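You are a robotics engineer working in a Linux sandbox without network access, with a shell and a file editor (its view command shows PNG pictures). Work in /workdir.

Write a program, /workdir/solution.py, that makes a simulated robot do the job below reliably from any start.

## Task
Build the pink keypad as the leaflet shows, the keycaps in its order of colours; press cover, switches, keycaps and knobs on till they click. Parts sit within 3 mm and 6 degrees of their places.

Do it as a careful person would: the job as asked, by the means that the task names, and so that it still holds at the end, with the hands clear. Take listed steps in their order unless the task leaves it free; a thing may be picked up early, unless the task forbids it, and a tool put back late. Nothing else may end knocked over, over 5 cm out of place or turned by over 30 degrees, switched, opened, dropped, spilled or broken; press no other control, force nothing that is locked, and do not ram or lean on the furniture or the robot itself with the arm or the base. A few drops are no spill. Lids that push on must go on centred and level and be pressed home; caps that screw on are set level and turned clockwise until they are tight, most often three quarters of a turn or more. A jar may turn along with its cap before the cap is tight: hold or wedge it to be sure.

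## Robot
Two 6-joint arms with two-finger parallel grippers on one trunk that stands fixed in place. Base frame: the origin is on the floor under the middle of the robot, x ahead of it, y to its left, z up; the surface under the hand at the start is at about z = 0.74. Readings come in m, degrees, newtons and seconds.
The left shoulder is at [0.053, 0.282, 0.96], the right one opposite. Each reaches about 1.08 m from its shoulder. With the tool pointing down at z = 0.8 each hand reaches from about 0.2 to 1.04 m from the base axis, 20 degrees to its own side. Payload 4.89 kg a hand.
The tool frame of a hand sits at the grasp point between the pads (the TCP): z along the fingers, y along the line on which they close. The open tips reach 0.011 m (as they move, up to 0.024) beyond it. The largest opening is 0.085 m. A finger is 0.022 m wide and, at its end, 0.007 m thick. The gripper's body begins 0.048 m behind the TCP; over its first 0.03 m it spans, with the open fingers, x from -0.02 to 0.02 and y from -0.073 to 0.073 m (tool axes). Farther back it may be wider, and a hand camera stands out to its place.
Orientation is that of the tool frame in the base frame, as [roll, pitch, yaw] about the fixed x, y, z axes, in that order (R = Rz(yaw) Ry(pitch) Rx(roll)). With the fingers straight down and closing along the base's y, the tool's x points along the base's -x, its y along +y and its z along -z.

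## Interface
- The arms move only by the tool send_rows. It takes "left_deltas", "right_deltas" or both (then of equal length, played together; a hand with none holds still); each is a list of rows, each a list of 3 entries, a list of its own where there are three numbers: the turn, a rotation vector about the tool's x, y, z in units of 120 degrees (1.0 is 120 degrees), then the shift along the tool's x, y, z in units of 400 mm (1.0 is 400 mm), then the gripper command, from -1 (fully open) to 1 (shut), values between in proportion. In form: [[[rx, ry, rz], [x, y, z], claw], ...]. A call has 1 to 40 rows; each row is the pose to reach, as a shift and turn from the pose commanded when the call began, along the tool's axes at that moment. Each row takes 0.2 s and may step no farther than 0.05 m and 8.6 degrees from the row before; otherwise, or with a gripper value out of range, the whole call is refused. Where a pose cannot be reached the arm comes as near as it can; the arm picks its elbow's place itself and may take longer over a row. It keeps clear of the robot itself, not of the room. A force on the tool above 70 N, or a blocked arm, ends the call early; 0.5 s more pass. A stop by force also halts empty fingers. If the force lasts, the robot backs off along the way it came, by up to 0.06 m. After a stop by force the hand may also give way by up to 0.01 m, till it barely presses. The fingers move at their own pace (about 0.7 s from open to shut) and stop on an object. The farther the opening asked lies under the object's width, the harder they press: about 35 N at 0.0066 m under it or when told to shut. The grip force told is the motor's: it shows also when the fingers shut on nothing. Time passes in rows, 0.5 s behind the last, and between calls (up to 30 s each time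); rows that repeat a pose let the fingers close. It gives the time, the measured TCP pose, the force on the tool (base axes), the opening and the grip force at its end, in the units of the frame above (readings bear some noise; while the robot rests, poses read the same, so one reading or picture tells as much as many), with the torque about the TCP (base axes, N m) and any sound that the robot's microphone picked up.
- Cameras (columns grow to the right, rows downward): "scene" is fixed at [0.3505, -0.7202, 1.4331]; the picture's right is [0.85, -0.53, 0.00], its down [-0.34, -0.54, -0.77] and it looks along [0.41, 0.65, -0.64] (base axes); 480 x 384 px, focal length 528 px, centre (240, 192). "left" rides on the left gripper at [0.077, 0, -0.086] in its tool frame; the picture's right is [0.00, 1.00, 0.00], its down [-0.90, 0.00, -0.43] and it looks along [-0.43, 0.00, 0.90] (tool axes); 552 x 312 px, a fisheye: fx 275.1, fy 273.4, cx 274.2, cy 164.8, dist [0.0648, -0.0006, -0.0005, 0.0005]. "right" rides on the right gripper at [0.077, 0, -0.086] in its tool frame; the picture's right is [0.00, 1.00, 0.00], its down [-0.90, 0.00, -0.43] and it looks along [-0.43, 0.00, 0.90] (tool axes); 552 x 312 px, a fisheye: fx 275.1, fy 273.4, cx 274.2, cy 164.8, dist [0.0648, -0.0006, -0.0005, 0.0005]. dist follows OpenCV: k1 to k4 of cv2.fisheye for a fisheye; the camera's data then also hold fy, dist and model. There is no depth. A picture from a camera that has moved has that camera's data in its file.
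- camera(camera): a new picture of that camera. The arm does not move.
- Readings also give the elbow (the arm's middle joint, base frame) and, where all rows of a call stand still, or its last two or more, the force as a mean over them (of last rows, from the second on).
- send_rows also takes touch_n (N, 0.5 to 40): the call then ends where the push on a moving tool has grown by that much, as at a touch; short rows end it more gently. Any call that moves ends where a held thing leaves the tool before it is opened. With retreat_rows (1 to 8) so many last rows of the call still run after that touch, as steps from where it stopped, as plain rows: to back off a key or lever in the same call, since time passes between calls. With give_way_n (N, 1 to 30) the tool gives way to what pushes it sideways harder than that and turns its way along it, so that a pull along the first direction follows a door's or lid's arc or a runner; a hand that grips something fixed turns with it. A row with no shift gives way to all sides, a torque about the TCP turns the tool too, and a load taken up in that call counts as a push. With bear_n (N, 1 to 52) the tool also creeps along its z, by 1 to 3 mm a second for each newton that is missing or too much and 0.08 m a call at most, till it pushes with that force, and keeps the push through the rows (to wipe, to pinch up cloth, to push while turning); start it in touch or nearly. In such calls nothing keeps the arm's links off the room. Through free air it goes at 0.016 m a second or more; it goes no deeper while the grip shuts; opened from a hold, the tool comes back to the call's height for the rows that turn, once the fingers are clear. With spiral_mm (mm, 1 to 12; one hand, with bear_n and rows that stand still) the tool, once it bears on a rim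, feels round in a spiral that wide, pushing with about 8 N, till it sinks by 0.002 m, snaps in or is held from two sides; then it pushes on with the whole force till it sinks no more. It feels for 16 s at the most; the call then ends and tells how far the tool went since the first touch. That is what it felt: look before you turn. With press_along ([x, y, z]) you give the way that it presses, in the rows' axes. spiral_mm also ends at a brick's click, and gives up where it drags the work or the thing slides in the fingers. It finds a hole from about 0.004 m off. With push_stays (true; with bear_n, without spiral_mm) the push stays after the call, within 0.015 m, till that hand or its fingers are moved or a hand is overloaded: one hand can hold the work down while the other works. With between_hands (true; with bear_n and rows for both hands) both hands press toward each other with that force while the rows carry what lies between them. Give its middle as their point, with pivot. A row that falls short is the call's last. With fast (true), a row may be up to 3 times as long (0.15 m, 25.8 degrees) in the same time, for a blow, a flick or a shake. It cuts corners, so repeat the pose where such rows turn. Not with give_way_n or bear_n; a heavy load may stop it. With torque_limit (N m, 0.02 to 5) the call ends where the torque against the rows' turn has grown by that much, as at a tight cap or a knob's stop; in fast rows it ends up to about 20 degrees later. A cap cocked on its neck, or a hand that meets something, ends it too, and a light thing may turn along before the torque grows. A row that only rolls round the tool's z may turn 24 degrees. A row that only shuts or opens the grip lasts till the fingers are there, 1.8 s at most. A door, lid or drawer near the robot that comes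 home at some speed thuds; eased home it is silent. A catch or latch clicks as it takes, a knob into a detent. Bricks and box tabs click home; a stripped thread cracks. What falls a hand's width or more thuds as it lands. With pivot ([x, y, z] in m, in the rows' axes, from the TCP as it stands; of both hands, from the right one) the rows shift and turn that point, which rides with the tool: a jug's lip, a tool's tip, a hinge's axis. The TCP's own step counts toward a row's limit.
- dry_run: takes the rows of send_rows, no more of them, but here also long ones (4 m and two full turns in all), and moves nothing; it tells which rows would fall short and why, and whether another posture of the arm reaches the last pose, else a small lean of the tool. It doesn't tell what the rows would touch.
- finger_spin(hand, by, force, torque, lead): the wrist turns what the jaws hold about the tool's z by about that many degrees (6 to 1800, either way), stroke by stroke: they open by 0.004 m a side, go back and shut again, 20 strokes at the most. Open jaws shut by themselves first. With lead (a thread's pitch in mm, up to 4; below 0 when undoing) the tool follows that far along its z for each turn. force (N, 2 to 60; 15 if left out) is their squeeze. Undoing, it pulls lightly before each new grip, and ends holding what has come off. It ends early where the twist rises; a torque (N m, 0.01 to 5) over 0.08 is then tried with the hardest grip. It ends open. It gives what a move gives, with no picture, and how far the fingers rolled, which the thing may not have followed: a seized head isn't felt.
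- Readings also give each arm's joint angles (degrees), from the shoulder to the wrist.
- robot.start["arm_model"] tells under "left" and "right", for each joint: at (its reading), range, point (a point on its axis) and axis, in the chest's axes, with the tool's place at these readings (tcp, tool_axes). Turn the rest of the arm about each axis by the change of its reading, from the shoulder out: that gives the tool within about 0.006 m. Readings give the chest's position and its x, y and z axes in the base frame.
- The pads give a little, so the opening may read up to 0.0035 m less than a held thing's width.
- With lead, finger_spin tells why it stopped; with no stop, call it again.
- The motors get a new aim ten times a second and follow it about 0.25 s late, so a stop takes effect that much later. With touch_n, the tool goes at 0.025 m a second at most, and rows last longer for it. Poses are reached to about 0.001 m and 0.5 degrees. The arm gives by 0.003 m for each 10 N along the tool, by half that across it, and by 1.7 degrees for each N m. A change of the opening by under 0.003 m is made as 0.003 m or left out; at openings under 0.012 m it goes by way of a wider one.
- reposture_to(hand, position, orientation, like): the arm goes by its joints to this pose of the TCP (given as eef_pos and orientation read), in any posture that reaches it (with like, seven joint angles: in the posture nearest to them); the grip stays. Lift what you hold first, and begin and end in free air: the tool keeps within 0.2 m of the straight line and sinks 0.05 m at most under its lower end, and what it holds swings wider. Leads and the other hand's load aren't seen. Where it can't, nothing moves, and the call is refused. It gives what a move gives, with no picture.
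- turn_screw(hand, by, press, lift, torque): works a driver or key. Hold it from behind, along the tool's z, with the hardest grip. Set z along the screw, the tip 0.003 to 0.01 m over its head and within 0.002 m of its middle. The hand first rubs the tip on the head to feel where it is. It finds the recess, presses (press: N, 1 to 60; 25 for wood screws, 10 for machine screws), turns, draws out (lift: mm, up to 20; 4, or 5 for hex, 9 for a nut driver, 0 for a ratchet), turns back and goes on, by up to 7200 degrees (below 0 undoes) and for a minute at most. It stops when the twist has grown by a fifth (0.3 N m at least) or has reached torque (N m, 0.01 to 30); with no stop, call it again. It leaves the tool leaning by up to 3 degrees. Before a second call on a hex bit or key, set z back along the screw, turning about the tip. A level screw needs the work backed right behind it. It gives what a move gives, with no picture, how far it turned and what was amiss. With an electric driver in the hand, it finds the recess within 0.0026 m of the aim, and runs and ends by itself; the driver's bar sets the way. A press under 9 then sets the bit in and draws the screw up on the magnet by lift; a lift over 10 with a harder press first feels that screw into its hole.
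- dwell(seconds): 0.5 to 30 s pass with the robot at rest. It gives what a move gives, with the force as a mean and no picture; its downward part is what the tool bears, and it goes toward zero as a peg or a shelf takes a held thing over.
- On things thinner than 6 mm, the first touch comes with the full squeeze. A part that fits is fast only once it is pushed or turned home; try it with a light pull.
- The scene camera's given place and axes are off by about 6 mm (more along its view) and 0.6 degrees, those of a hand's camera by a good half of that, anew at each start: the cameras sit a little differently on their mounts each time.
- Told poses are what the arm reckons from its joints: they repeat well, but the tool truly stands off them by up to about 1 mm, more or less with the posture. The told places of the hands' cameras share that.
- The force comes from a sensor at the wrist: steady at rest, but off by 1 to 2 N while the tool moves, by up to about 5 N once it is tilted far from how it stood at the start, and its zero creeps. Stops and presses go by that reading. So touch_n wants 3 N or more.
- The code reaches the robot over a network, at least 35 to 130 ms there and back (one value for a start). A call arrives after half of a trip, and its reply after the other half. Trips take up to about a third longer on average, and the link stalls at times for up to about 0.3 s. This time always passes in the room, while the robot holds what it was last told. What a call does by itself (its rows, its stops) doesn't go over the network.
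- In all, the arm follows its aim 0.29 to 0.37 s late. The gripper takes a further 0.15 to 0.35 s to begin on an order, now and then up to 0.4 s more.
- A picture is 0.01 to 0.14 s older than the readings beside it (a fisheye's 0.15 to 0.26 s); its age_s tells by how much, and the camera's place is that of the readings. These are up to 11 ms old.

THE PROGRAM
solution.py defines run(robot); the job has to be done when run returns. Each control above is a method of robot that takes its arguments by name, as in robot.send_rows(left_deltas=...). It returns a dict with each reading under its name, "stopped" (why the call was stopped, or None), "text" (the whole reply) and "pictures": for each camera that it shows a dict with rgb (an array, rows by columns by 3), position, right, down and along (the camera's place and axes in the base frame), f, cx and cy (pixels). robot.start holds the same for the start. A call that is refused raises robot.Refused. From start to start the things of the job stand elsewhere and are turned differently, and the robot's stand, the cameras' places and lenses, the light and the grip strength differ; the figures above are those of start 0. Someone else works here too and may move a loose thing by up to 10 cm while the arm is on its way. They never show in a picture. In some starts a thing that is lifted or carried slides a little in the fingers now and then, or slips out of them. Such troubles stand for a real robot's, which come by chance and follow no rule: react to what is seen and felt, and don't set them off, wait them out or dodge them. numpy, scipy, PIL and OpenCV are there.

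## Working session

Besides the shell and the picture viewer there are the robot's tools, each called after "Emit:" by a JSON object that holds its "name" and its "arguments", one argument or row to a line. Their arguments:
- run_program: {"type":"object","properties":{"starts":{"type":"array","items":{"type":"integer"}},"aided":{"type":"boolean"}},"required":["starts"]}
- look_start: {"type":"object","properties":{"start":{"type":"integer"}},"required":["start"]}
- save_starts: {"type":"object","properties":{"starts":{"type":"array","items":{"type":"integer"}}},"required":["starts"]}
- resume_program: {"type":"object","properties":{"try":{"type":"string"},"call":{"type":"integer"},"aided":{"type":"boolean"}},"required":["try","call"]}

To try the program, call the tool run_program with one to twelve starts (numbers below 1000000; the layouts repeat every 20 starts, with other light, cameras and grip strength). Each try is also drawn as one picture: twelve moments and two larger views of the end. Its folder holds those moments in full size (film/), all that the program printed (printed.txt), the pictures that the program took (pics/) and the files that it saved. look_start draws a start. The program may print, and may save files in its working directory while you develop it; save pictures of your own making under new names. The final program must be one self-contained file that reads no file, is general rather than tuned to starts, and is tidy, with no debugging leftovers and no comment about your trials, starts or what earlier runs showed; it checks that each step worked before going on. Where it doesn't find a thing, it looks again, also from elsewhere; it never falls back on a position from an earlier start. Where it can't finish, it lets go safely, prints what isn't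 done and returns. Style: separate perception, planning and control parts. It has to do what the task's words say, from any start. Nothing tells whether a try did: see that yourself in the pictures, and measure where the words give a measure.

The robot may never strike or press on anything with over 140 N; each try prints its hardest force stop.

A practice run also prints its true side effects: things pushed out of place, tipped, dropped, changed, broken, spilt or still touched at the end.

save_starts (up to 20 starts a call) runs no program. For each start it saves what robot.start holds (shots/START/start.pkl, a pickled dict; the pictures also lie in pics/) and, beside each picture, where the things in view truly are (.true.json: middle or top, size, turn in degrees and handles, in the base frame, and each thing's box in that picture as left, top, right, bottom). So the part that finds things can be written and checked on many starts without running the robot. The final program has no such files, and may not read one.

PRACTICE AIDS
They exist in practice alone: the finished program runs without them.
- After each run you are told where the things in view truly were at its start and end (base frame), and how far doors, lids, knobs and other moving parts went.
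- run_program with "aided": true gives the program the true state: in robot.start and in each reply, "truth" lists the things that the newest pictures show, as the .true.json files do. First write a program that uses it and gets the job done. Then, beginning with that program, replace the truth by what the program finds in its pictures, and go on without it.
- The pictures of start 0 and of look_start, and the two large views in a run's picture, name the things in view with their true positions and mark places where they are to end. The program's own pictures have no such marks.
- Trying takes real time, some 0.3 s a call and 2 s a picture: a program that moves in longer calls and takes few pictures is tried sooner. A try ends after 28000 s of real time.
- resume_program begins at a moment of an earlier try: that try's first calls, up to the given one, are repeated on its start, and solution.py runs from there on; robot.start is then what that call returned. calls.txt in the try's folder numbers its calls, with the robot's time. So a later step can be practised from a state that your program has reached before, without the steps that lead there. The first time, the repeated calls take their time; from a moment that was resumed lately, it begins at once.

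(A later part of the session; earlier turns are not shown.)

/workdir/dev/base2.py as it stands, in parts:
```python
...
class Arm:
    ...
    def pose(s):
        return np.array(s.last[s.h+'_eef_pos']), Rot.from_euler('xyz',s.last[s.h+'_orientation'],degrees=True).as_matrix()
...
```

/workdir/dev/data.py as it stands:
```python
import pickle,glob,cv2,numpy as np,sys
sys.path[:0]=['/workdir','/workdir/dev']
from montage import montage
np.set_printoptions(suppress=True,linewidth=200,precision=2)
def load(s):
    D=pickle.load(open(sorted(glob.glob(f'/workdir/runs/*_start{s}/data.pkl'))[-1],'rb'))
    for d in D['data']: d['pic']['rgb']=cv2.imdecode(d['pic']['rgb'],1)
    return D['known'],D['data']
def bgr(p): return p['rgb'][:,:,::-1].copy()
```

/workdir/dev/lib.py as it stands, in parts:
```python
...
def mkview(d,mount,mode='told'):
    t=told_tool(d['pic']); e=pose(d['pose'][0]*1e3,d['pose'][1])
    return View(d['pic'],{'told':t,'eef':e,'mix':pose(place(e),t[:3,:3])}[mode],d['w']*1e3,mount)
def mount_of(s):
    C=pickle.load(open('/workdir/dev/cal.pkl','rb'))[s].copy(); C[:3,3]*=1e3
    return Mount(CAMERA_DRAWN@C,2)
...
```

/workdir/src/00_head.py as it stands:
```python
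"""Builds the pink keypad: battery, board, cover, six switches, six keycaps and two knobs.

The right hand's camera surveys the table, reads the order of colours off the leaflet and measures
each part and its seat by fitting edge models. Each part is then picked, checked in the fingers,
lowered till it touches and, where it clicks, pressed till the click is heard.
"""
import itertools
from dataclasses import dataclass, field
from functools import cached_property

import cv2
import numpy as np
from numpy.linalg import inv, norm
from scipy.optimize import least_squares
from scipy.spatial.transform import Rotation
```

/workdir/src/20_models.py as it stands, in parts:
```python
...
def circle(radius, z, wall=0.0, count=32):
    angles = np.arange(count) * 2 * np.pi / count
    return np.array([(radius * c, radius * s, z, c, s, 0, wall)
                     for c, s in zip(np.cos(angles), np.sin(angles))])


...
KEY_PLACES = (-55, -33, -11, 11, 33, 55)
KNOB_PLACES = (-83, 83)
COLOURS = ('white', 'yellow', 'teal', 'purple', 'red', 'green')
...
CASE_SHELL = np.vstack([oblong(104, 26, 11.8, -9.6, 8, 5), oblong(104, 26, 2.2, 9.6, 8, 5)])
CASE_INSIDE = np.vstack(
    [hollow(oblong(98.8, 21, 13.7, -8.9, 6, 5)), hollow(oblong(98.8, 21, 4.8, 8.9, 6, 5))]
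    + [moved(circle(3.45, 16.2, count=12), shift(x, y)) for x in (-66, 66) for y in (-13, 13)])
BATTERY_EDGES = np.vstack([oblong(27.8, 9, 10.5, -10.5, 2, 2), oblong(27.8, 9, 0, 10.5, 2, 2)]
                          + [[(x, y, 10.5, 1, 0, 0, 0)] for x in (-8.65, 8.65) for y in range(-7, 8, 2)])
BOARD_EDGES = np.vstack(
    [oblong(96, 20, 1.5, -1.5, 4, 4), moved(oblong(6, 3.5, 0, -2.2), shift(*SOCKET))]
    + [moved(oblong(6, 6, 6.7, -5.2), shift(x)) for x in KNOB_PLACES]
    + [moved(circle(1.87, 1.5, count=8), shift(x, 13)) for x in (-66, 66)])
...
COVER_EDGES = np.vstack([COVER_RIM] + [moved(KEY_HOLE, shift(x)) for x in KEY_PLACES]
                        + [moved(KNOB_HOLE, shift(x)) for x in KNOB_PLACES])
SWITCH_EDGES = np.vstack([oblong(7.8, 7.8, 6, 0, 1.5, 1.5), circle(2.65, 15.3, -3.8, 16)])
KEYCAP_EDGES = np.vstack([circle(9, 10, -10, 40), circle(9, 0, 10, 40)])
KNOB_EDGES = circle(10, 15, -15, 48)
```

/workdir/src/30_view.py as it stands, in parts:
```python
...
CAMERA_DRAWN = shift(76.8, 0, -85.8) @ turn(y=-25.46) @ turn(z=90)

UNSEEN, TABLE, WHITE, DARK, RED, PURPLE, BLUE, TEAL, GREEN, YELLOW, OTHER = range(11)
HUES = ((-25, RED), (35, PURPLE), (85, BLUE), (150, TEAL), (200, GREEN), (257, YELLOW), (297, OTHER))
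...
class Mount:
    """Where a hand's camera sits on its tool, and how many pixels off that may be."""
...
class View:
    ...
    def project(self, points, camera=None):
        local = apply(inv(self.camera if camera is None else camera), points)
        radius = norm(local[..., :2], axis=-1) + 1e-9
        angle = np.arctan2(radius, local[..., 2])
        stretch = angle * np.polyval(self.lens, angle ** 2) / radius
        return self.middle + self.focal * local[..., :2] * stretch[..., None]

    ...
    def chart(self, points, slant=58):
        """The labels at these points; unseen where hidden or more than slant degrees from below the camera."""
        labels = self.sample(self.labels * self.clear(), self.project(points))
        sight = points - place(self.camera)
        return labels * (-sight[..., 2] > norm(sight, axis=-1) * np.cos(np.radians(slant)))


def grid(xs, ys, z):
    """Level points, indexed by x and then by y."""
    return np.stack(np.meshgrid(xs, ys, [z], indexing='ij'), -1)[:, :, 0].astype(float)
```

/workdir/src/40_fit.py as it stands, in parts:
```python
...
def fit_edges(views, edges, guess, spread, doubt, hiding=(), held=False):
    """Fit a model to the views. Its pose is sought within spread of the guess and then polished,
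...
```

View /workdir/viz/a.png

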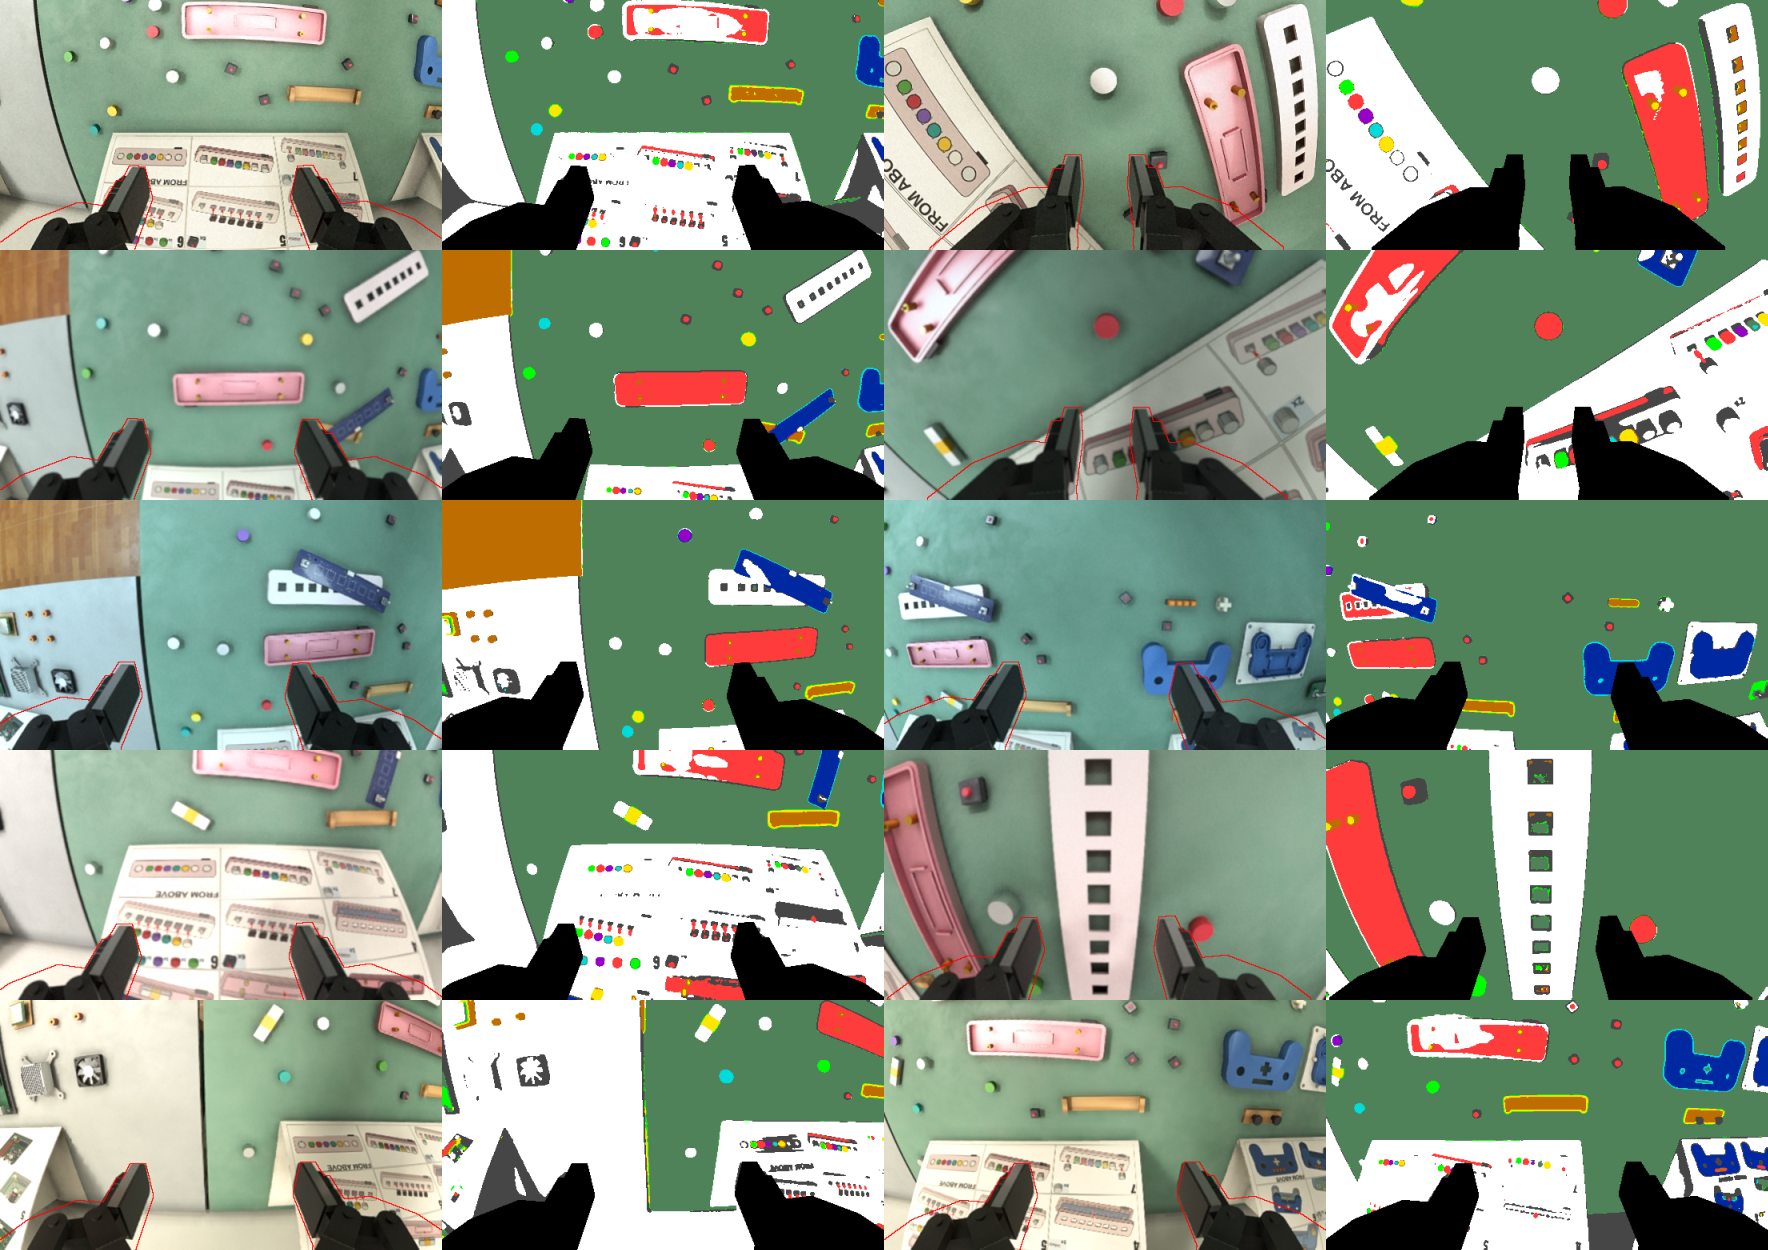

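```bash
cd /workdir; python3 - <<'E'
import re
s=open('src/30_view.py').read()
# labels move to the kit section, which names them
lab=s[s.index('UNSEEN, TABLE'):s.index('HUES =')]
s=s.replace(lab,'')
open('src/30_view.py','w').write(s)
m=open('src/20_models.py').read()
m+='''
# A part's signs tell it in a chart of colour labels. Each names some labels, a patch of the part's
# frame, and the shares of that patch with these labels that speak against it and for it.
'''+lab+'''SOLID = tuple(range(WHITE, OTHER + 1))
PALE = (WHITE, RED)
LABEL_OF = dict(zip(COLOURS, (WHITE, YELLOW, TEAL, PURPLE, RED, GREEN)))


def patch(half_x, half_y, at=(0,)):
    return lambda x, y: np.any([(abs(x - middle) < half_x) & (abs(y) < half_y) for middle in at], axis=0)


def border(half_x, half_y):
    return lambda x, y: patch(half_x + 6, half_y + 6)(x, y) & ~patch(half_x, half_y)(x, y)


def ring(inner, outer):
    return lambda x, y: (inner <= np.hypot(x, y)) & (np.hypot(x, y) < outer)


@dataclass(frozen=True, eq=False)
class Part:
    name: str
    edges: np.ndarray
    signs: tuple
    size: tuple                 # half length, half width, height
    period: float               # it looks the same again after this turn; 0 if it is round

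    @property
    def long(self):
        return self.size[0] > 50

    @property
    def corners(self):
        return box_corners((-self.size[0], self.size[0]), (-self.size[1], self.size[1]), (0, self.size[2]))


ALONE = (SOLID, ring(14, 19), 0.9, 0)
HOLES = patch(4.5, 4.5, KEY_PLACES + KNOB_PLACES)

CASE = Part('case', np.vstack([CASE_SHELL, CASE_INSIDE]), size=(104, 26, 14), period=180,
            signs=((PALE, patch(102, 24), 0.4, 1), ((RED,), patch(102, 24), 0, 0.5), (PALE, HOLES, 0.4, 0.9),
                   (PALE, border(105, 28), 0.8, 0)))
BATTERY = Part('battery', BATTERY_EDGES, size=(27.8, 9, 10.5), period=180,
               signs=(((YELLOW,), patch(7, 7), 0, 0.7), ((WHITE, DARK), patch(8, 8, (-19, 19)), 0.2, 1),
                      ((WHITE, DARK, YELLOW), border(29, 11), 0.8, 0)))
BOARD = Part('board', BOARD_EDGES, size=(96, 20, 20), period=180,
             signs=(((BLUE,), patch(95, 19), 0.1, 0.8), (SOLID, patch(95, 19), 0.5, 1),
                    ((BLUE,), border(98, 22), 0.5, 0)))
COVER = Part('cover', COVER_EDGES, size=(104, 26, 11), period=180,
             signs=((PALE, patch(102, 24), 0.2, 0.85), ((WHITE,), patch(102, 24), 0, 0.3), (PALE, HOLES, 0.9, 0),
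                    (PALE, border(105, 28), 0.8, 0)))
SWITCH = Part('switch', SWITCH_EDGES, size=(7.8, 7.8, 15.3), period=90,
              signs=((SOLID, ring(0, 7.5), 0.4, 1), ((RED,), ring(0, 8), 0, 0.1), ((RED,), ring(0, 8), 0.85, 0.55),
                     ((WHITE, DARK, RED), ring(0, 7.5), 0.4, 0.8), ALONE))
KEYCAPS = {colour: Part(colour + ' keycap', KEYCAP_EDGES, size=(9, 9, 10), period=0,
                        signs=(((LABEL_OF[colour],), ring(0, 8), 0.3, 1), ALONE)) for colour in COLOURS}
KNOB = Part('knob', KNOB_EDGES, size=(10, 10, 15), period=0, signs=(((WHITE,), ring(0, 8), 0.3, 1), ALONE))

'''
open('src/20_models.py','w').write(m)
E
cat > src/50_find.py <<'E'

# ---------------------------------------------------------------------------------------------
# Perception: finding things
# ---------------------------------------------------------------------------------------------

WORK_AREA = ((240, 1120), (-560, 480))


def kernel_of(region, reach, cell, yaw):
    steps = np.arange(-int(reach / cell), int(reach / cell) + 1) * cell
    local = apply(turn(z=-yaw), grid(steps, steps, 0))
    kernel = region(local[..., 0], local[..., 1]).astype(np.float32)
    return kernel / kernel.sum()


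def sightings(view, part, table):
    """Where the view seems to show the part lying on the table: (score, pose), best first."""
    cell = 3.0 if part.long else 1.5
    span = 1.5 * (view.camera[2, 3] - table)
    xs, ys = (np.arange(max(low, middle - span), min(high, middle + span), cell)
              for (low, high), middle in zip(WORK_AREA, place(view.camera)))
    labels = view.chart(grid(xs, ys, table + 9))
    masks = [np.isin(labels, sign[0]).astype(np.float32) for sign in part.signs]
    reach = np.hypot(*part.size[:2]) + 12
    best, best_yaw = np.zeros(labels.shape, np.float32), np.zeros(labels.shape)
    for yaw in np.arange(0, 180, 4 if part.long else 10) if part.period == 180 else (0,):
        score = np.ones_like(best)
        for mask, (_, region, against, towards) in zip(masks, part.signs):
            share = cv2.filter2D(mask, -1, kernel_of(region, reach, cell, yaw), borderType=cv2.BORDER_CONSTANT)
            score *= ((share - against) / (towards - against)).clip(0, 1)
            if not score.any():
                break
        score = cv2.GaussianBlur(score, (0, 0), 0.7)
        best_yaw[score > best] = yaw
        best = np.maximum(best, score)
    found = []
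    while best.max() > 0.15 and len(found) < 12:
        i, j = np.unravel_index(best.argmax(), best.shape)
        found.append((float(best[i, j]), flat(xs[i], ys[j], table, best_yaw[i, j])))
        cv2.circle(best, (int(j), int(i)), int((part.size[0] + 6) / cell), 0, -1)
    return found


def candidates(views, part, table):
    """The sightings of all views, merged: (score, pose), best first."""
    seen = sorted((s for view in views for s in sightings(view, part, table)), key=lambda s: -s[0])
    merged = []
    for score, where in seen:
        if all(apart(where, other) > part.size[0] + 6 for _, other in merged):
            merged.append((score, where))
    return merged


def fit_lying(views, part, guess, slack=4.0):
    """Fit a part that lies flat near the guess; one whose signs show no turn is tried at several."""
    swing = {0: 0, 90: 12, 180: 4 if part.long else 10}[part.period]
    fits = [fit_edges(views, part.edges, guess @ turn(z=yaw), (slack, slack, 0, 0, 0, swing),
                      (9, 9, 0.5, 0.2, 0.2, 20 if swing else 0.01))
            for yaw in ((0, 22.5, 45, 67.5) if part.period == 90 else (0,))]
    return max(fits, key=lambda fit: fit.quality)


def calibrate(views, part, guess):
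    """Find the camera's place on the tool from views of one part, and return the part's pose.
    None if the views disagree."""
    mount, where = views[0].mount, guess

    def misses(x, pairs):
        camera, frame = CAMERA_DRAWN @ twist(x[:6]), guess @ twist(x[6:])
        return [view.project(apply(frame, fit.points), view.tool @ camera) - pixels for view, fit, pixels in pairs]

    x = np.zeros(12)
    for slack in (11, 4, 2):
        fits = [fit_edges([view], part.edges, where, slack * np.array([1, 1, 0.7, 0, 0, 0.4]), (9, 9, 9, 1, 1, 9))
                for view in views]
        pairs = [(view, fit, view.project(apply(fit.pose, fit.points)))
                 for view, fit in zip(views, fits) if fit.quality > 0.4 and len(fit.points) > 40]
        if len(pairs) < 4:
            return None
        x = least_squares(lambda x: np.r_[np.vstack(misses(x, pairs)).ravel(), x[:6] / (4, 4, 4, 0.5, 0.5, 0.5)],
                          x, loss='cauchy', f_scale=slack / 3).x
        mount.camera, where = CAMERA_DRAWN @ twist(x[:6]), guess @ twist(x[6:])
    agreeing = sum(np.median(norm(miss, axis=1)) < 1.5 for miss in misses(x, pairs))
    if agreeing < 0.75 * len(views):
        mount.camera = CAMERA_DRAWN.copy()
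        return None
    mount.doubt = 2
    return where

E
cat > dev/t1.py <<'E'
from lib import *
import time
NAMES={'keypad case':CASE,'keypad battery':BATTERY,'keypad board':BOARD,'keypad cover':COVER,'key switch':SWITCH,**{c+' keycap':p for c,p in KEYCAPS.items()}}
for s in range(20,40):
    K,D=load(s); m=mount_of(s); V=[mkview(d,m) for d in D[2:11]]; K=D[10]['truth']+[k for k in K if 'switch' in k['name']]; o=[]; t0=time.time()
    for n,p in NAMES.items():
        C=candidates(V,p,740); T=[k for k in K if k['name']==n]
        e=[min([np.hypot(*(np.array(k['centre'][:2])*1e3-c[:2,3])) for k in T] or [99]) for _,c in C]
        good=[(sc,x) for (sc,_),x in zip(C,e) if x<9]; bad=[sc for (sc,_),x in zip(C,e) if x>=9]
        o.append(f"{p.name[:3]} {len(good)}:{min(good)[0] if good else 0:.2f}/{max(x for _,x in good) if good else 0:.0f}"+(f"!{len(bad)}:{max(bad):.2f}" if bad else ''))
    print(s,' '.join(o),round(time.time()-t0,1),flush=True)
E
python3 dev/t1.py
```

```text
20 cas 1:0.79/4 bat 1:0.95/3!2:0.35 boa 0:0.00/0!3:0.94 cov 1:0.74/3!14:0.25 swi 6:0.96/6!31:0.68 whi 1:0.99/3!52:1.00 yel 1:1.00/3!4:0.67 tea 1:0.98/4!2:0.18 pur 1:0.96/1!4:0.40 red 1:0.99/3!30:0.59 gre 1:1.00/2!1:0.22 29.2
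21 cas 1:0.76/2 bat 1:0.95/2!9:0.42 boa 1:0.88/3!2:0.45 cov 1:0.80/2!13:0.27 swi 5:0.96/3!24:0.61 whi 1:1.00/1!56:1.00 yel 1:0.99/0!16:0.54 tea 1:1.00/1!2:0.69 pur 1:0.96/2!1:0.21 red 1:0.99/3!23:0.55 gre 1:1.00/1!2:0.26 28.4
22 cas 1:0.78/1 bat 1:0.95/2!5:0.23 boa 1:0.86/4!2:0.22 cov 1:0.75/0!12:0.22 swi 6:0.56/4!35:0.61 whi 1:0.98/5!59:1.00 yel 1:0.99/2!6:0.57 tea 1:1.00/3!4:0.30 pur 1:0.96/5!2:0.23 red 1:0.99/1!27:0.69 gre 1:1.00/2 28.0
23 cas 1:0.77/4 bat 1:0.88/8!3:0.19 boa 1:0.91/5!1:0.24 cov 1:0.71/5!12:0.25 swi 6:0.96/7!30:0.76 whi 1:0.99/3!58:1.00 yel 1:0.99/6!2:0.49 tea 1:1.00/1 pur 1:0.98/2 red 1:0.99/4!32:0.66 gre 1:0.99/6 26.9
24 cas 1:0.76/4 bat 1:0.93/3!1:0.18 boa 0:0.00/0!2:0.92 cov 1:0.78/5!12:0.27 swi 6:0.96/7!27:0.70 whi 1:0.99/5!53:1.00 yel 1:1.00/6!10:0.61 tea 1:1.00/4!2:0.32 pur 1:0.92/2 red 1:0.97/3!31:0.62 gre 1:1.00/1 26.7
25 cas 1:0.83/1!2:0.37 bat 1:0.93/2!6:0.34 boa 1:0.93/5!4:0.39 cov 1:0.72/4!20:0.23 swi 6:0.96/3!32:0.58 whi 1:0.99/4!65:1.00 yel 1:1.00/2!10:0.60 tea 1:1.00/2!1:0.25 pur 1:0.96/3 red 1:0.99/3!47:0.73 gre 1:1.00/2 27.5
26 cas 1:0.77/5 bat 1:0.86/3!3:0.26 boa 1:0.94/1!3:0.24 cov 1:0.70/5!13:0.28 swi 6:0.97/3!35:0.57 whi 1:1.00/1!63:1.00 yel 1:1.00/3!7:0.60 tea 1:1.00/2!2:0.25 pur 1:0.97/1!1:0.24 red 1:0.98/2!30:0.64 gre 1:1.00/2!1:0.28 27.1
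27 cas 1:0.78/3!2:0.37 bat 1:0.93/0!3:0.53 boa 1:0.91/4!4:0.39 cov 1:0.67/1!19:0.21 swi 6:0.97/3!37:0.73 whi 1:1.00/2!62:1.00 yel 1:1.00/1!6:0.65 tea 1:1.00/2!1:0.22 pur 0:0.00/0!2:0.98 red 1:0.99/1!39:0.64 gre 1:1.00/2 27.2
28 cas 1:0.76/5 bat 1:0.92/2!2:0.48 boa 1:0.92/8!2:0.23 cov 1:0.69/1!12:0.28 swi 6:0.97/4!36:0.95 whi 1:1.00/3!55:1.00 yel 1:0.99/1!7:0.84 tea 1:1.00/2 pur 1:0.97/2 red 1:0.99/3!33:0.68 gre 1:1.00/3!1:0.25 24.8
29 cas 1:0.78/5 bat 1:0.92/1!4:0.25 boa 0:0.00/0!2:0.93 cov 1:0.74/2!11:0.25 swi 6:0.95/5!23:0.66 whi 1:1.00/2!62:1.00 yel 1:1.00/3!4:0.68 tea 1:1.00/2!2:0.67 pur 1:0.97/2!1:0.18 red 1:0.99/1!34:0.74 gre 1:1.00/2!2:0.33 24.1
30 cas 1:0.81/2 bat 1:0.94/3!6:0.30 boa 1:0.90/4!2:0.22 cov 1:0.75/1!13:0.25 swi 5:0.96/7!31:0.94 whi 1:1.00/3!61:1.00 yel 1:0.99/3!13:0.50 tea 1:1.00/2!2:0.17 pur 1:0.95/2 red 1:0.99/2!29:0.57 gre 1:1.00/0!1:0.21 24.6
31 cas 1:0.81/7!1:0.23 bat 1:0.90/2!4:0.33 boa 1:0.80/2!2:0.26 cov 1:0.65/3!16:0.21 swi 6:0.95/8!27:0.70 whi 1:1.00/1!65:1.00 yel 1:1.00/2!8:0.55 tea 1:1.00/2!2:0.23 pur 1:0.98/0!2:0.21 red 1:0.98/4!34:0.70 gre 1:1.00/1!2:0.22 25.7
32 cas 1:0.79/2 bat 1:0.93/1!3:0.41 boa 1:0.93/2!3:0.34 cov 1:0.39/1!12:0.24 swi 6:0.96/3!30:1.00 whi 1:1.00/1!69:1.00 yel 1:0.98/1!5:0.51 tea 1:1.00/1!1:0.18 pur 1:0.96/3!1:0.27 red 1:0.98/2!36:0.61 gre 1:1.00/2!2:0.73 28.3
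33 cas 1:0.78/3 bat 1:0.95/2!5:0.43 boa 1:0.91/4!4:0.45 cov 1:0.79/4!17:0.23 swi 6:0.91/7!26:0.62 whi 1:0.99/2!63:1.00 yel 1:0.99/3!11:0.53 tea 1:1.00/4!1:0.33 pur 1:0.95/3!2:0.27 red 1:0.99/2!30:0.57 gre 1:1.00/2!2:0.28 28.3
34 cas 1:0.77/4!2:0.29 bat 1:0.92/1!2:0.19 boa 1:0.88/7!4:0.40 cov 1:0.72/1!18:0.23 swi 6:0.97/3!46:0.58 whi 1:1.00/2!61:1.00 yel 1:1.00/2!5:0.54 tea 1:1.00/2!1:0.21 pur 1:0.99/1 red 1:0.98/1!46:0.72 gre 1:1.00/1 28.1
35 cas 1:0.81/5 bat 1:0.93/3!4:0.31 boa 1:0.91/2!1:0.20 cov 1:0.69/4!16:0.25 swi 6:0.96/5!30:0.60 whi 1:0.99/3!61:1.00 yel 1:0.99/2!13:0.57 tea 1:1.00/1!3:0.20 pur 1:0.96/1!2:0.18 red 1:0.98/4!28:0.61 gre 1:1.00/5!1:0.19 26.8
36 cas 1:0.79/3!1:0.46 bat 1:0.93/1!6:0.31 boa 1:0.91/8!4:0.41 cov 1:0.73/2!20:0.27 swi 6:0.96/3!27:0.79 whi 1:1.00/2!68:1.00 yel 1:0.99/2!11:0.47 tea 1:1.00/2!2:0.26 pur 1:0.96/1!1:0.22 red 1:0.96/2!40:0.66 gre 1:1.00/1!1:0.17 27.8
37 cas 1:0.80/1!1:0.38 bat 1:0.93/4!2:0.24 boa 1:0.92/3!2:0.22 cov 1:0.63/4!14:0.24 swi 6:0.71/6!36:0.66 whi 1:1.00/2!58:1.00 yel 1:0.99/1!2:0.56 tea 1:1.00/4!3:0.29 pur 1:0.97/3 red 1:0.99/4!41:0.77 gre 1:1.00/3 26.9
38 cas 1:0.83/1!3:0.38 bat 1:0.93/0!5:0.35 boa 1:0.91/7!2:0.41 cov 1:0.78/1!18:0.24 swi 6:0.97/3!41:0.61 whi 1:1.00/2!60:1.00 yel 1:1.00/2!7:0.80 tea 1:1.00/2 pur 1:0.95/5!1:0.20 red 1:0.99/2!47:0.67 gre 1:1.00/0!1:0.32 28.7
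39 cas 1:0.78/7!1:0.38 bat 1:0.94/4!3:0.25 boa 1:0.92/7!3:0.23 cov 1:0.69/3!15:0.26 swi 6:0.95/3!34:0.59 whi 1:0.99/2!59:1.00 yel 1:1.00/2!11:0.61 tea 1:1.00/3!2:0.25 pur 1:0.95/1 red 1:0.99/1!35:0.55 gre 1:1.00/0!3:0.56 28.3
```

```bash
cd /workdir; python3 - <<'E'
m=open('src/20_models.py').read()
m=m.replace("ALONE = (SOLID, ring(14, 19), 0.9, 0)","ALONE = ((TABLE,), ring(14, 19), 0.1, 1)")
m=m.replace("""    period: float               # it looks the same again after this turn; 0 if it is round
""","""    period: float               # it looks the same again after this turn; 0 if it is round
    face: float = 9.0           # height of most of what shows from above
""")
m=m.replace("size=(96, 20, 20), period=180,","size=(96, 20, 20), period=180, face=4,")
m=m.replace("size=(10, 10, 15), period=0, signs=(((WHITE,), ring(0, 8), 0.3, 1), ALONE))","size=(10, 10, 15), period=0, face=14,\n            signs=(((WHITE,), ring(0, 8), 0.3, 1), ALONE))")
open('src/20_models.py','w').write(m)
s=open('src/50_find.py').read()
a=s.index('def sightings'); b=s.index('def candidates')
s=s[:a]+'''def sightings(view, part, table):
    """Where the view seems to show the part lying on the table: (score, pose), best first."""
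    cell = 4.0 if part.long else 2.0 if part.period == 180 else 1.5
    points = grid(*(np.arange(low, high, 10) for low, high in WORK_AREA), table + part.face)
    shown = points[view.chart(points) != UNSEEN]
    if not len(shown):
        return []
    xs, ys = (np.arange(low - 10, high + 10, cell) for low, high in zip(shown.min(0)[:2], shown.max(0)))
    points = grid(xs, ys, table + part.face)
    labels = view.chart(points)
    masks = [np.isin(labels, sign[0]).astype(np.float32) for sign in part.signs]
    reach = max(19, np.hypot(part.size[0] + 8, part.size[1] + 8))
    best, best_yaw = np.zeros(labels.shape, np.float32), np.zeros(labels.shape)
    for yaw in np.arange(0, 180, 5 if part.long else 12) if part.period == 180 else (0,):
        score = np.ones_like(best)
        for mask, (_, region, against, towards) in zip(masks, part.signs):
            share = cv2.filter2D(mask, -1, kernel_of(region, reach, cell, yaw), borderType=cv2.BORDER_CONSTANT)
            score *= ((share - against) / (towards - against)).clip(0, 1)
            if score.max() < WEAKEST_SIGHTING:
                break
        score = cv2.GaussianBlur(score, (0, 0), 0.6)
        best_yaw[score > best] = yaw
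        best = np.maximum(best, score)
    sight = points - place(view.camera)
    best *= (-sight[..., 2] / norm(sight, axis=-1)) ** 0.2
    found = []
    while best.max() > WEAKEST_SIGHTING and len(found) < 12:
        i, j = np.unravel_index(best.argmax(), best.shape)
        found.append((float(best[i, j]), flat(xs[i], ys[j], table, best_yaw[i, j])))
        cv2.circle(best, (int(j), int(i)), int((part.size[0] + 6) / cell), 0, -1)
    return found


'''+s[b:]
s=s.replace("WORK_AREA = ((240, 1120), (-560, 480))\n","WORK_AREA = ((240, 1120), (-560, 480))\nWEAKEST_SIGHTING = 0.2\n")
s=s.replace("def kernel_of","@cache\ndef kernel_of")
open('src/50_find.py','w').write(s)
h=open('src/00_head.py').read().replace("import cached_property","import cache, cached_property"); open('src/00_head.py','w').write(h)
E
sed -i 's/K=D\[10\]\[.truth.\]+\[k for k in K if .switch. in k\[.name.\]\]; //' dev/t1.py
cat > dev/t2.py <<'E'
from lib import *
import time
out={}
for s in range(20,40):
    K,D=load(s); t=[t for t in K if 'cover' in t['name']][0]; o=[]
    for mode in('told','eef'):
        m=Mount(); V=[mkview(d,m,mode) for d in D if d['tag']=='calib']; t0=time.time()
        w=calibrate(V,COVER,flat(t['centre'][0]*1e3+3,t['centre'][1]*1e3-3,740,t['yaw']+2))
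        if w is None: o.append('FAIL'); continue
        fs=[fit_edges([v],COVER.edges,w,(1,1,1,0,0,.5),(9,9,9,.01,.01,9)) for v in V]
        e=np.array([place(f.pose)-place(w) for f in fs]); c=inv(CAMERA_DRAWN)@m.camera; out[s,mode]=m.camera
        o.append(f"{mode} {place(c)} z {w[2,3]:.1f} tilt {tilt_of(w):.2f} rms {np.sqrt((e**2).mean(0))} q {np.mean([f.quality for f in fs]):.2f}")
    print(s,' | '.join(o),round(time.time()-t0,1),flush=True)
pickle.dump(out,open('dev/cal2.pkl','wb'))
E
(python3 dev/t1.py | cut -c1-220 > /tmp/o1.txt &  python3 dev/t2.py; wait); head -8 /tmp/o1.txt
```

```text
20 told [-2.59 -1.12  5.03] z 739.2 tilt 0.05 rms [0.41 0.26 0.29] q 1.00 | eef [-1.86 -1.73  4.65] z 739.6 tilt 0.21 rms [0.38 0.28 0.13] q 1.00 3.4
21 told [-0.57 -1.37 -2.1 ] z 739.7 tilt 0.38 rms [0.23 0.17 0.29] q 1.00 | eef [-1.1  -0.13 -2.49] z 740.3 tilt 0.23 rms [0.24 0.13 0.25] q 1.00 3.6
22 told [-2.58 -0.27 -1.28] z 739.9 tilt 0.15 rms [0.15 0.12 0.14] q 1.00 | eef [-2.01 -1.02 -1.25] z 740.0 tilt 0.14 rms [0.1  0.09 0.11] q 1.00 3.4
23 told [-0.6  -0.01 -5.59] z 740.2 tilt 0.46 rms [0.68 0.53 0.33] q 1.00 | eef [-0.52 -0.6  -5.63] z 740.3 tilt 0.54 rms [0.51 0.35 0.45] q 1.00 3.8
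24 told [ 1.57 -2.19  5.09] z 739.9 tilt 0.08 rms [0.34 0.27 0.23] q 1.00 | eef [ 2.21 -2.16  4.66] z 740.3 tilt 0.24 rms [0.19 0.18 0.23] q 1.00 2.1
25 told [ 1.11 -1.2  -2.18] z 738.7 tilt 0.31 rms [0.35 0.13 0.24] q 1.00 | eef [ 0.94 -0.21 -2.77] z 739.4 tilt 0.24 rms [0.32 0.15 0.14] q 1.00 4.0
26 told [-1.26 -1.44  3.38] z 739.1 tilt 0.60 rms [0.44 0.44 0.45] q 0.97 | eef [-0.22 -1.65  3.37] z 739.2 tilt 0.60 rms [0.38 0.33 0.41] q 0.96 2.5
27 told [ 0.92  2.09 -5.61] z 739.7 tilt 0.10 rms [0.32 0.16 0.16] q 1.00 | eef [ 0.8   2.59 -6.29] z 740.5 tilt 0.12 rms [0.25 0.13 0.18] q 1.00 3.2
28 told [-0.15  0.7   2.32] z 740.1 tilt 0.91 rms [0.15 0.37 0.32] q 1.00 | eef [0.35 1.06 2.08] z 740.5 tilt 0.53 rms [0.13 0.21 0.28] q 1.00 2.8
29 told [ 2.51  1.16 -2.92] z 738.8 tilt 0.26 rms [0.27 0.22 0.21] q 1.00 | eef [ 1.89  0.68 -3.26] z 739.3 tilt 0.12 rms [0.24 0.23 0.24] q 1.00 3.2
30 told [-3.18  0.78 -0.68] z 738.9 tilt 0.43 rms [0.42 0.15 0.47] q 1.00 | eef [-2.74  0.74 -1.57] z 740.1 tilt 0.62 rms [0.33 0.25 0.31] q 0.99 3.8
31 told [-0.91 -2.03 -0.41] z 739.4 tilt 0.54 rms [0.32 0.42 0.19] q 0.90 | eef [-0.35 -1.48 -0.43] z 739.4 tilt 0.40 rms [0.36 0.35 0.15] q 0.90 2.6
32 told [3.78 1.56 2.19] z 739.8 tilt 0.45 rms [0.37 0.19 0.28] q 0.67 | eef [3.6  1.66 2.21] z 740.1 tilt 0.51 rms [0.24 0.11 0.27] q 0.67 2.2
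33 told [-0.13 -0.45 -3.67] z 739.1 tilt 0.43 rms [0.62 0.55 0.38] q 1.00 | eef [ 0.75 -0.91 -3.93] z 739.6 tilt 0.48 rms [0.59 0.42 0.33] q 1.00 3.2
34 told [ 2.57  0.93 -3.82] z 740.2 tilt 0.36 rms [0.26 0.17 0.22] q 1.00 | eef [ 1.7   0.41 -3.91] z 740.4 tilt 0.40 rms [0.19 0.16 0.19] q 1.00 2.7
35 told [-6.2   4.43  3.72] z 739.8 tilt 0.37 rms [0.43 0.15 0.36] q 1.00 | eef [-5.92  4.12  3.47] z 740.0 tilt 0.30 rms [0.53 0.1  0.29] q 1.00 2.4
36 told [ 1.23 -0.93 -1.16] z 739.8 tilt 0.63 rms [0.36 0.36 0.28] q 1.00 | eef [-0.16 -0.26 -1.35] z 740.2 tilt 0.48 rms [0.38 0.19 0.21] q 1.00 2.9
37 told [-0.27 -6.45  4.97] z 739.5 tilt 1.15 rms [0.49 0.63 0.64] q 0.95 | eef [ 0.44 -6.51  4.74] z 739.7 tilt 1.13 rms [0.33 0.59 0.56] q 0.94 2.6
38 told [-4.64 -4.05  3.34] z 739.3 tilt 0.58 rms [0.61 0.45 0.28] q 1.00 | eef [-4.68 -4.42  2.77] z 739.7 tilt 0.55 rms [0.3  0.21 0.34] q 1.00 2.7
39 told [ 3.75 -3.53  7.21] z 739.7 tilt 0.47 rms [0.44 0.14 0.28] q 0.99 | eef [ 3.22 -3.3   7.12] z 740.0 tilt 0.55 rms [0.4  0.16 0.24] q 0.99 3.2
20 cas 1:0.72/2 bat 1:0.95/2!1:0.32 boa 1:0.88/3!2:0.35 cov 1:0.63/3!4:0.24 swi 6:0.94/3!18:0.52 whi 1:0.99/3!36:0.99 yel 1:1.00/2!2:0.50 tea 1:0.94/3 pur 1:0.98/0!1:0.57 red 1:0.99/3!23:0.45 gre 1:0.98/2 18.3
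21 cas 1:0.76/5 bat 1:0.89/2!5:0.37 boa 1:0.84/3!2:0.41 cov 1:0.70/1!3:0.22 swi 5:0.91/4!20:0.58 whi 1:0.99/2!42:0.99 yel 1:0.98/1!9:0.51 tea 1:0.98/2!1:0.54 pur 1:0.96/1 red 1:0.98/4!20:0.46 gre 1:1.00/3 16.9
22 cas 1:0.77/1 bat 1:0.92/0!1:0.22 boa 1:0.80/4!2:0.21 cov 1:0.70/2!3:0.21 swi 6:0.54/4!21:0.53 whi 1:0.93/4!43:1.00 yel 1:0.99/3!3:0.49 tea 1:0.98/3!1:0.50 pur 1:0.96/3 red 1:1.00/2!25:0.45 gre 1:0.99/3 17.1
23 cas 1:0.77/4 bat 1:0.79/8 boa 1:0.84/5!1:0.22 cov 1:0.70/5!2:0.27 swi 6:0.94/4!23:0.52 whi 1:0.98/3!28:0.99 yel 1:1.00/5!2:0.49 tea 1:0.97/1 pur 1:0.95/2 red 1:0.99/7!23:0.45 gre 1:0.98/5!1:0.55 15.3
24 cas 1:0.76/3 bat 1:0.90/3 boa 1:0.87/4!1:0.22 cov 1:0.65/4!2:0.25 swi 6:0.93/5!21:0.49 whi 1:0.97/4!35:0.99 yel 1:0.99/5!5:0.66 tea 1:1.00/4!1:0.23 pur 1:0.88/1 red 1:0.96/3!20:0.45 gre 1:1.00/3 15.9
25 cas 1:0.83/1!2:0.33 bat 1:0.91/2!2:0.30 boa 1:0.92/2!3:0.38 cov 1:0.64/4!3:0.21 swi 6:0.95/3!16:0.50 whi 1:0.99/1!46:1.00 yel 1:1.00/1!4:0.54 tea 1:0.99/1 pur 1:0.94/2 red 1:0.99/3!24:0.45 gre 1:1.00/3 15.8
26 cas 1:0.67/3 bat 1:0.84/3!1:0.24 boa 1:0.87/3!1:0.23 cov 1:0.60/4!3:0.26 swi 6:0.96/4!21:0.50 whi 1:1.00/2!44:1.00 yel 1:0.99/2!3:0.54 tea 1:1.00/2!1:0.21 pur 1:0.97/1 red 1:0.97/2!26:0.44 gre 1:1.00/1!1:0.69 14.2
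27 cas 1:0.77/3!1:0.31 bat 1:0.87/2!2:0.45 boa 1:0.88/1!4:0.38 cov 1:0.59/2!2:0.23 swi 6:0.95/2!20:0.53 whi 1:0.99/3!39:1.00 yel 1:1.00/2!3:0.61 tea 1:0.99/2 pur 1:0.96/2 red 1:0.99/1!24:0.44 gre 1:1.00/2 17.5
```

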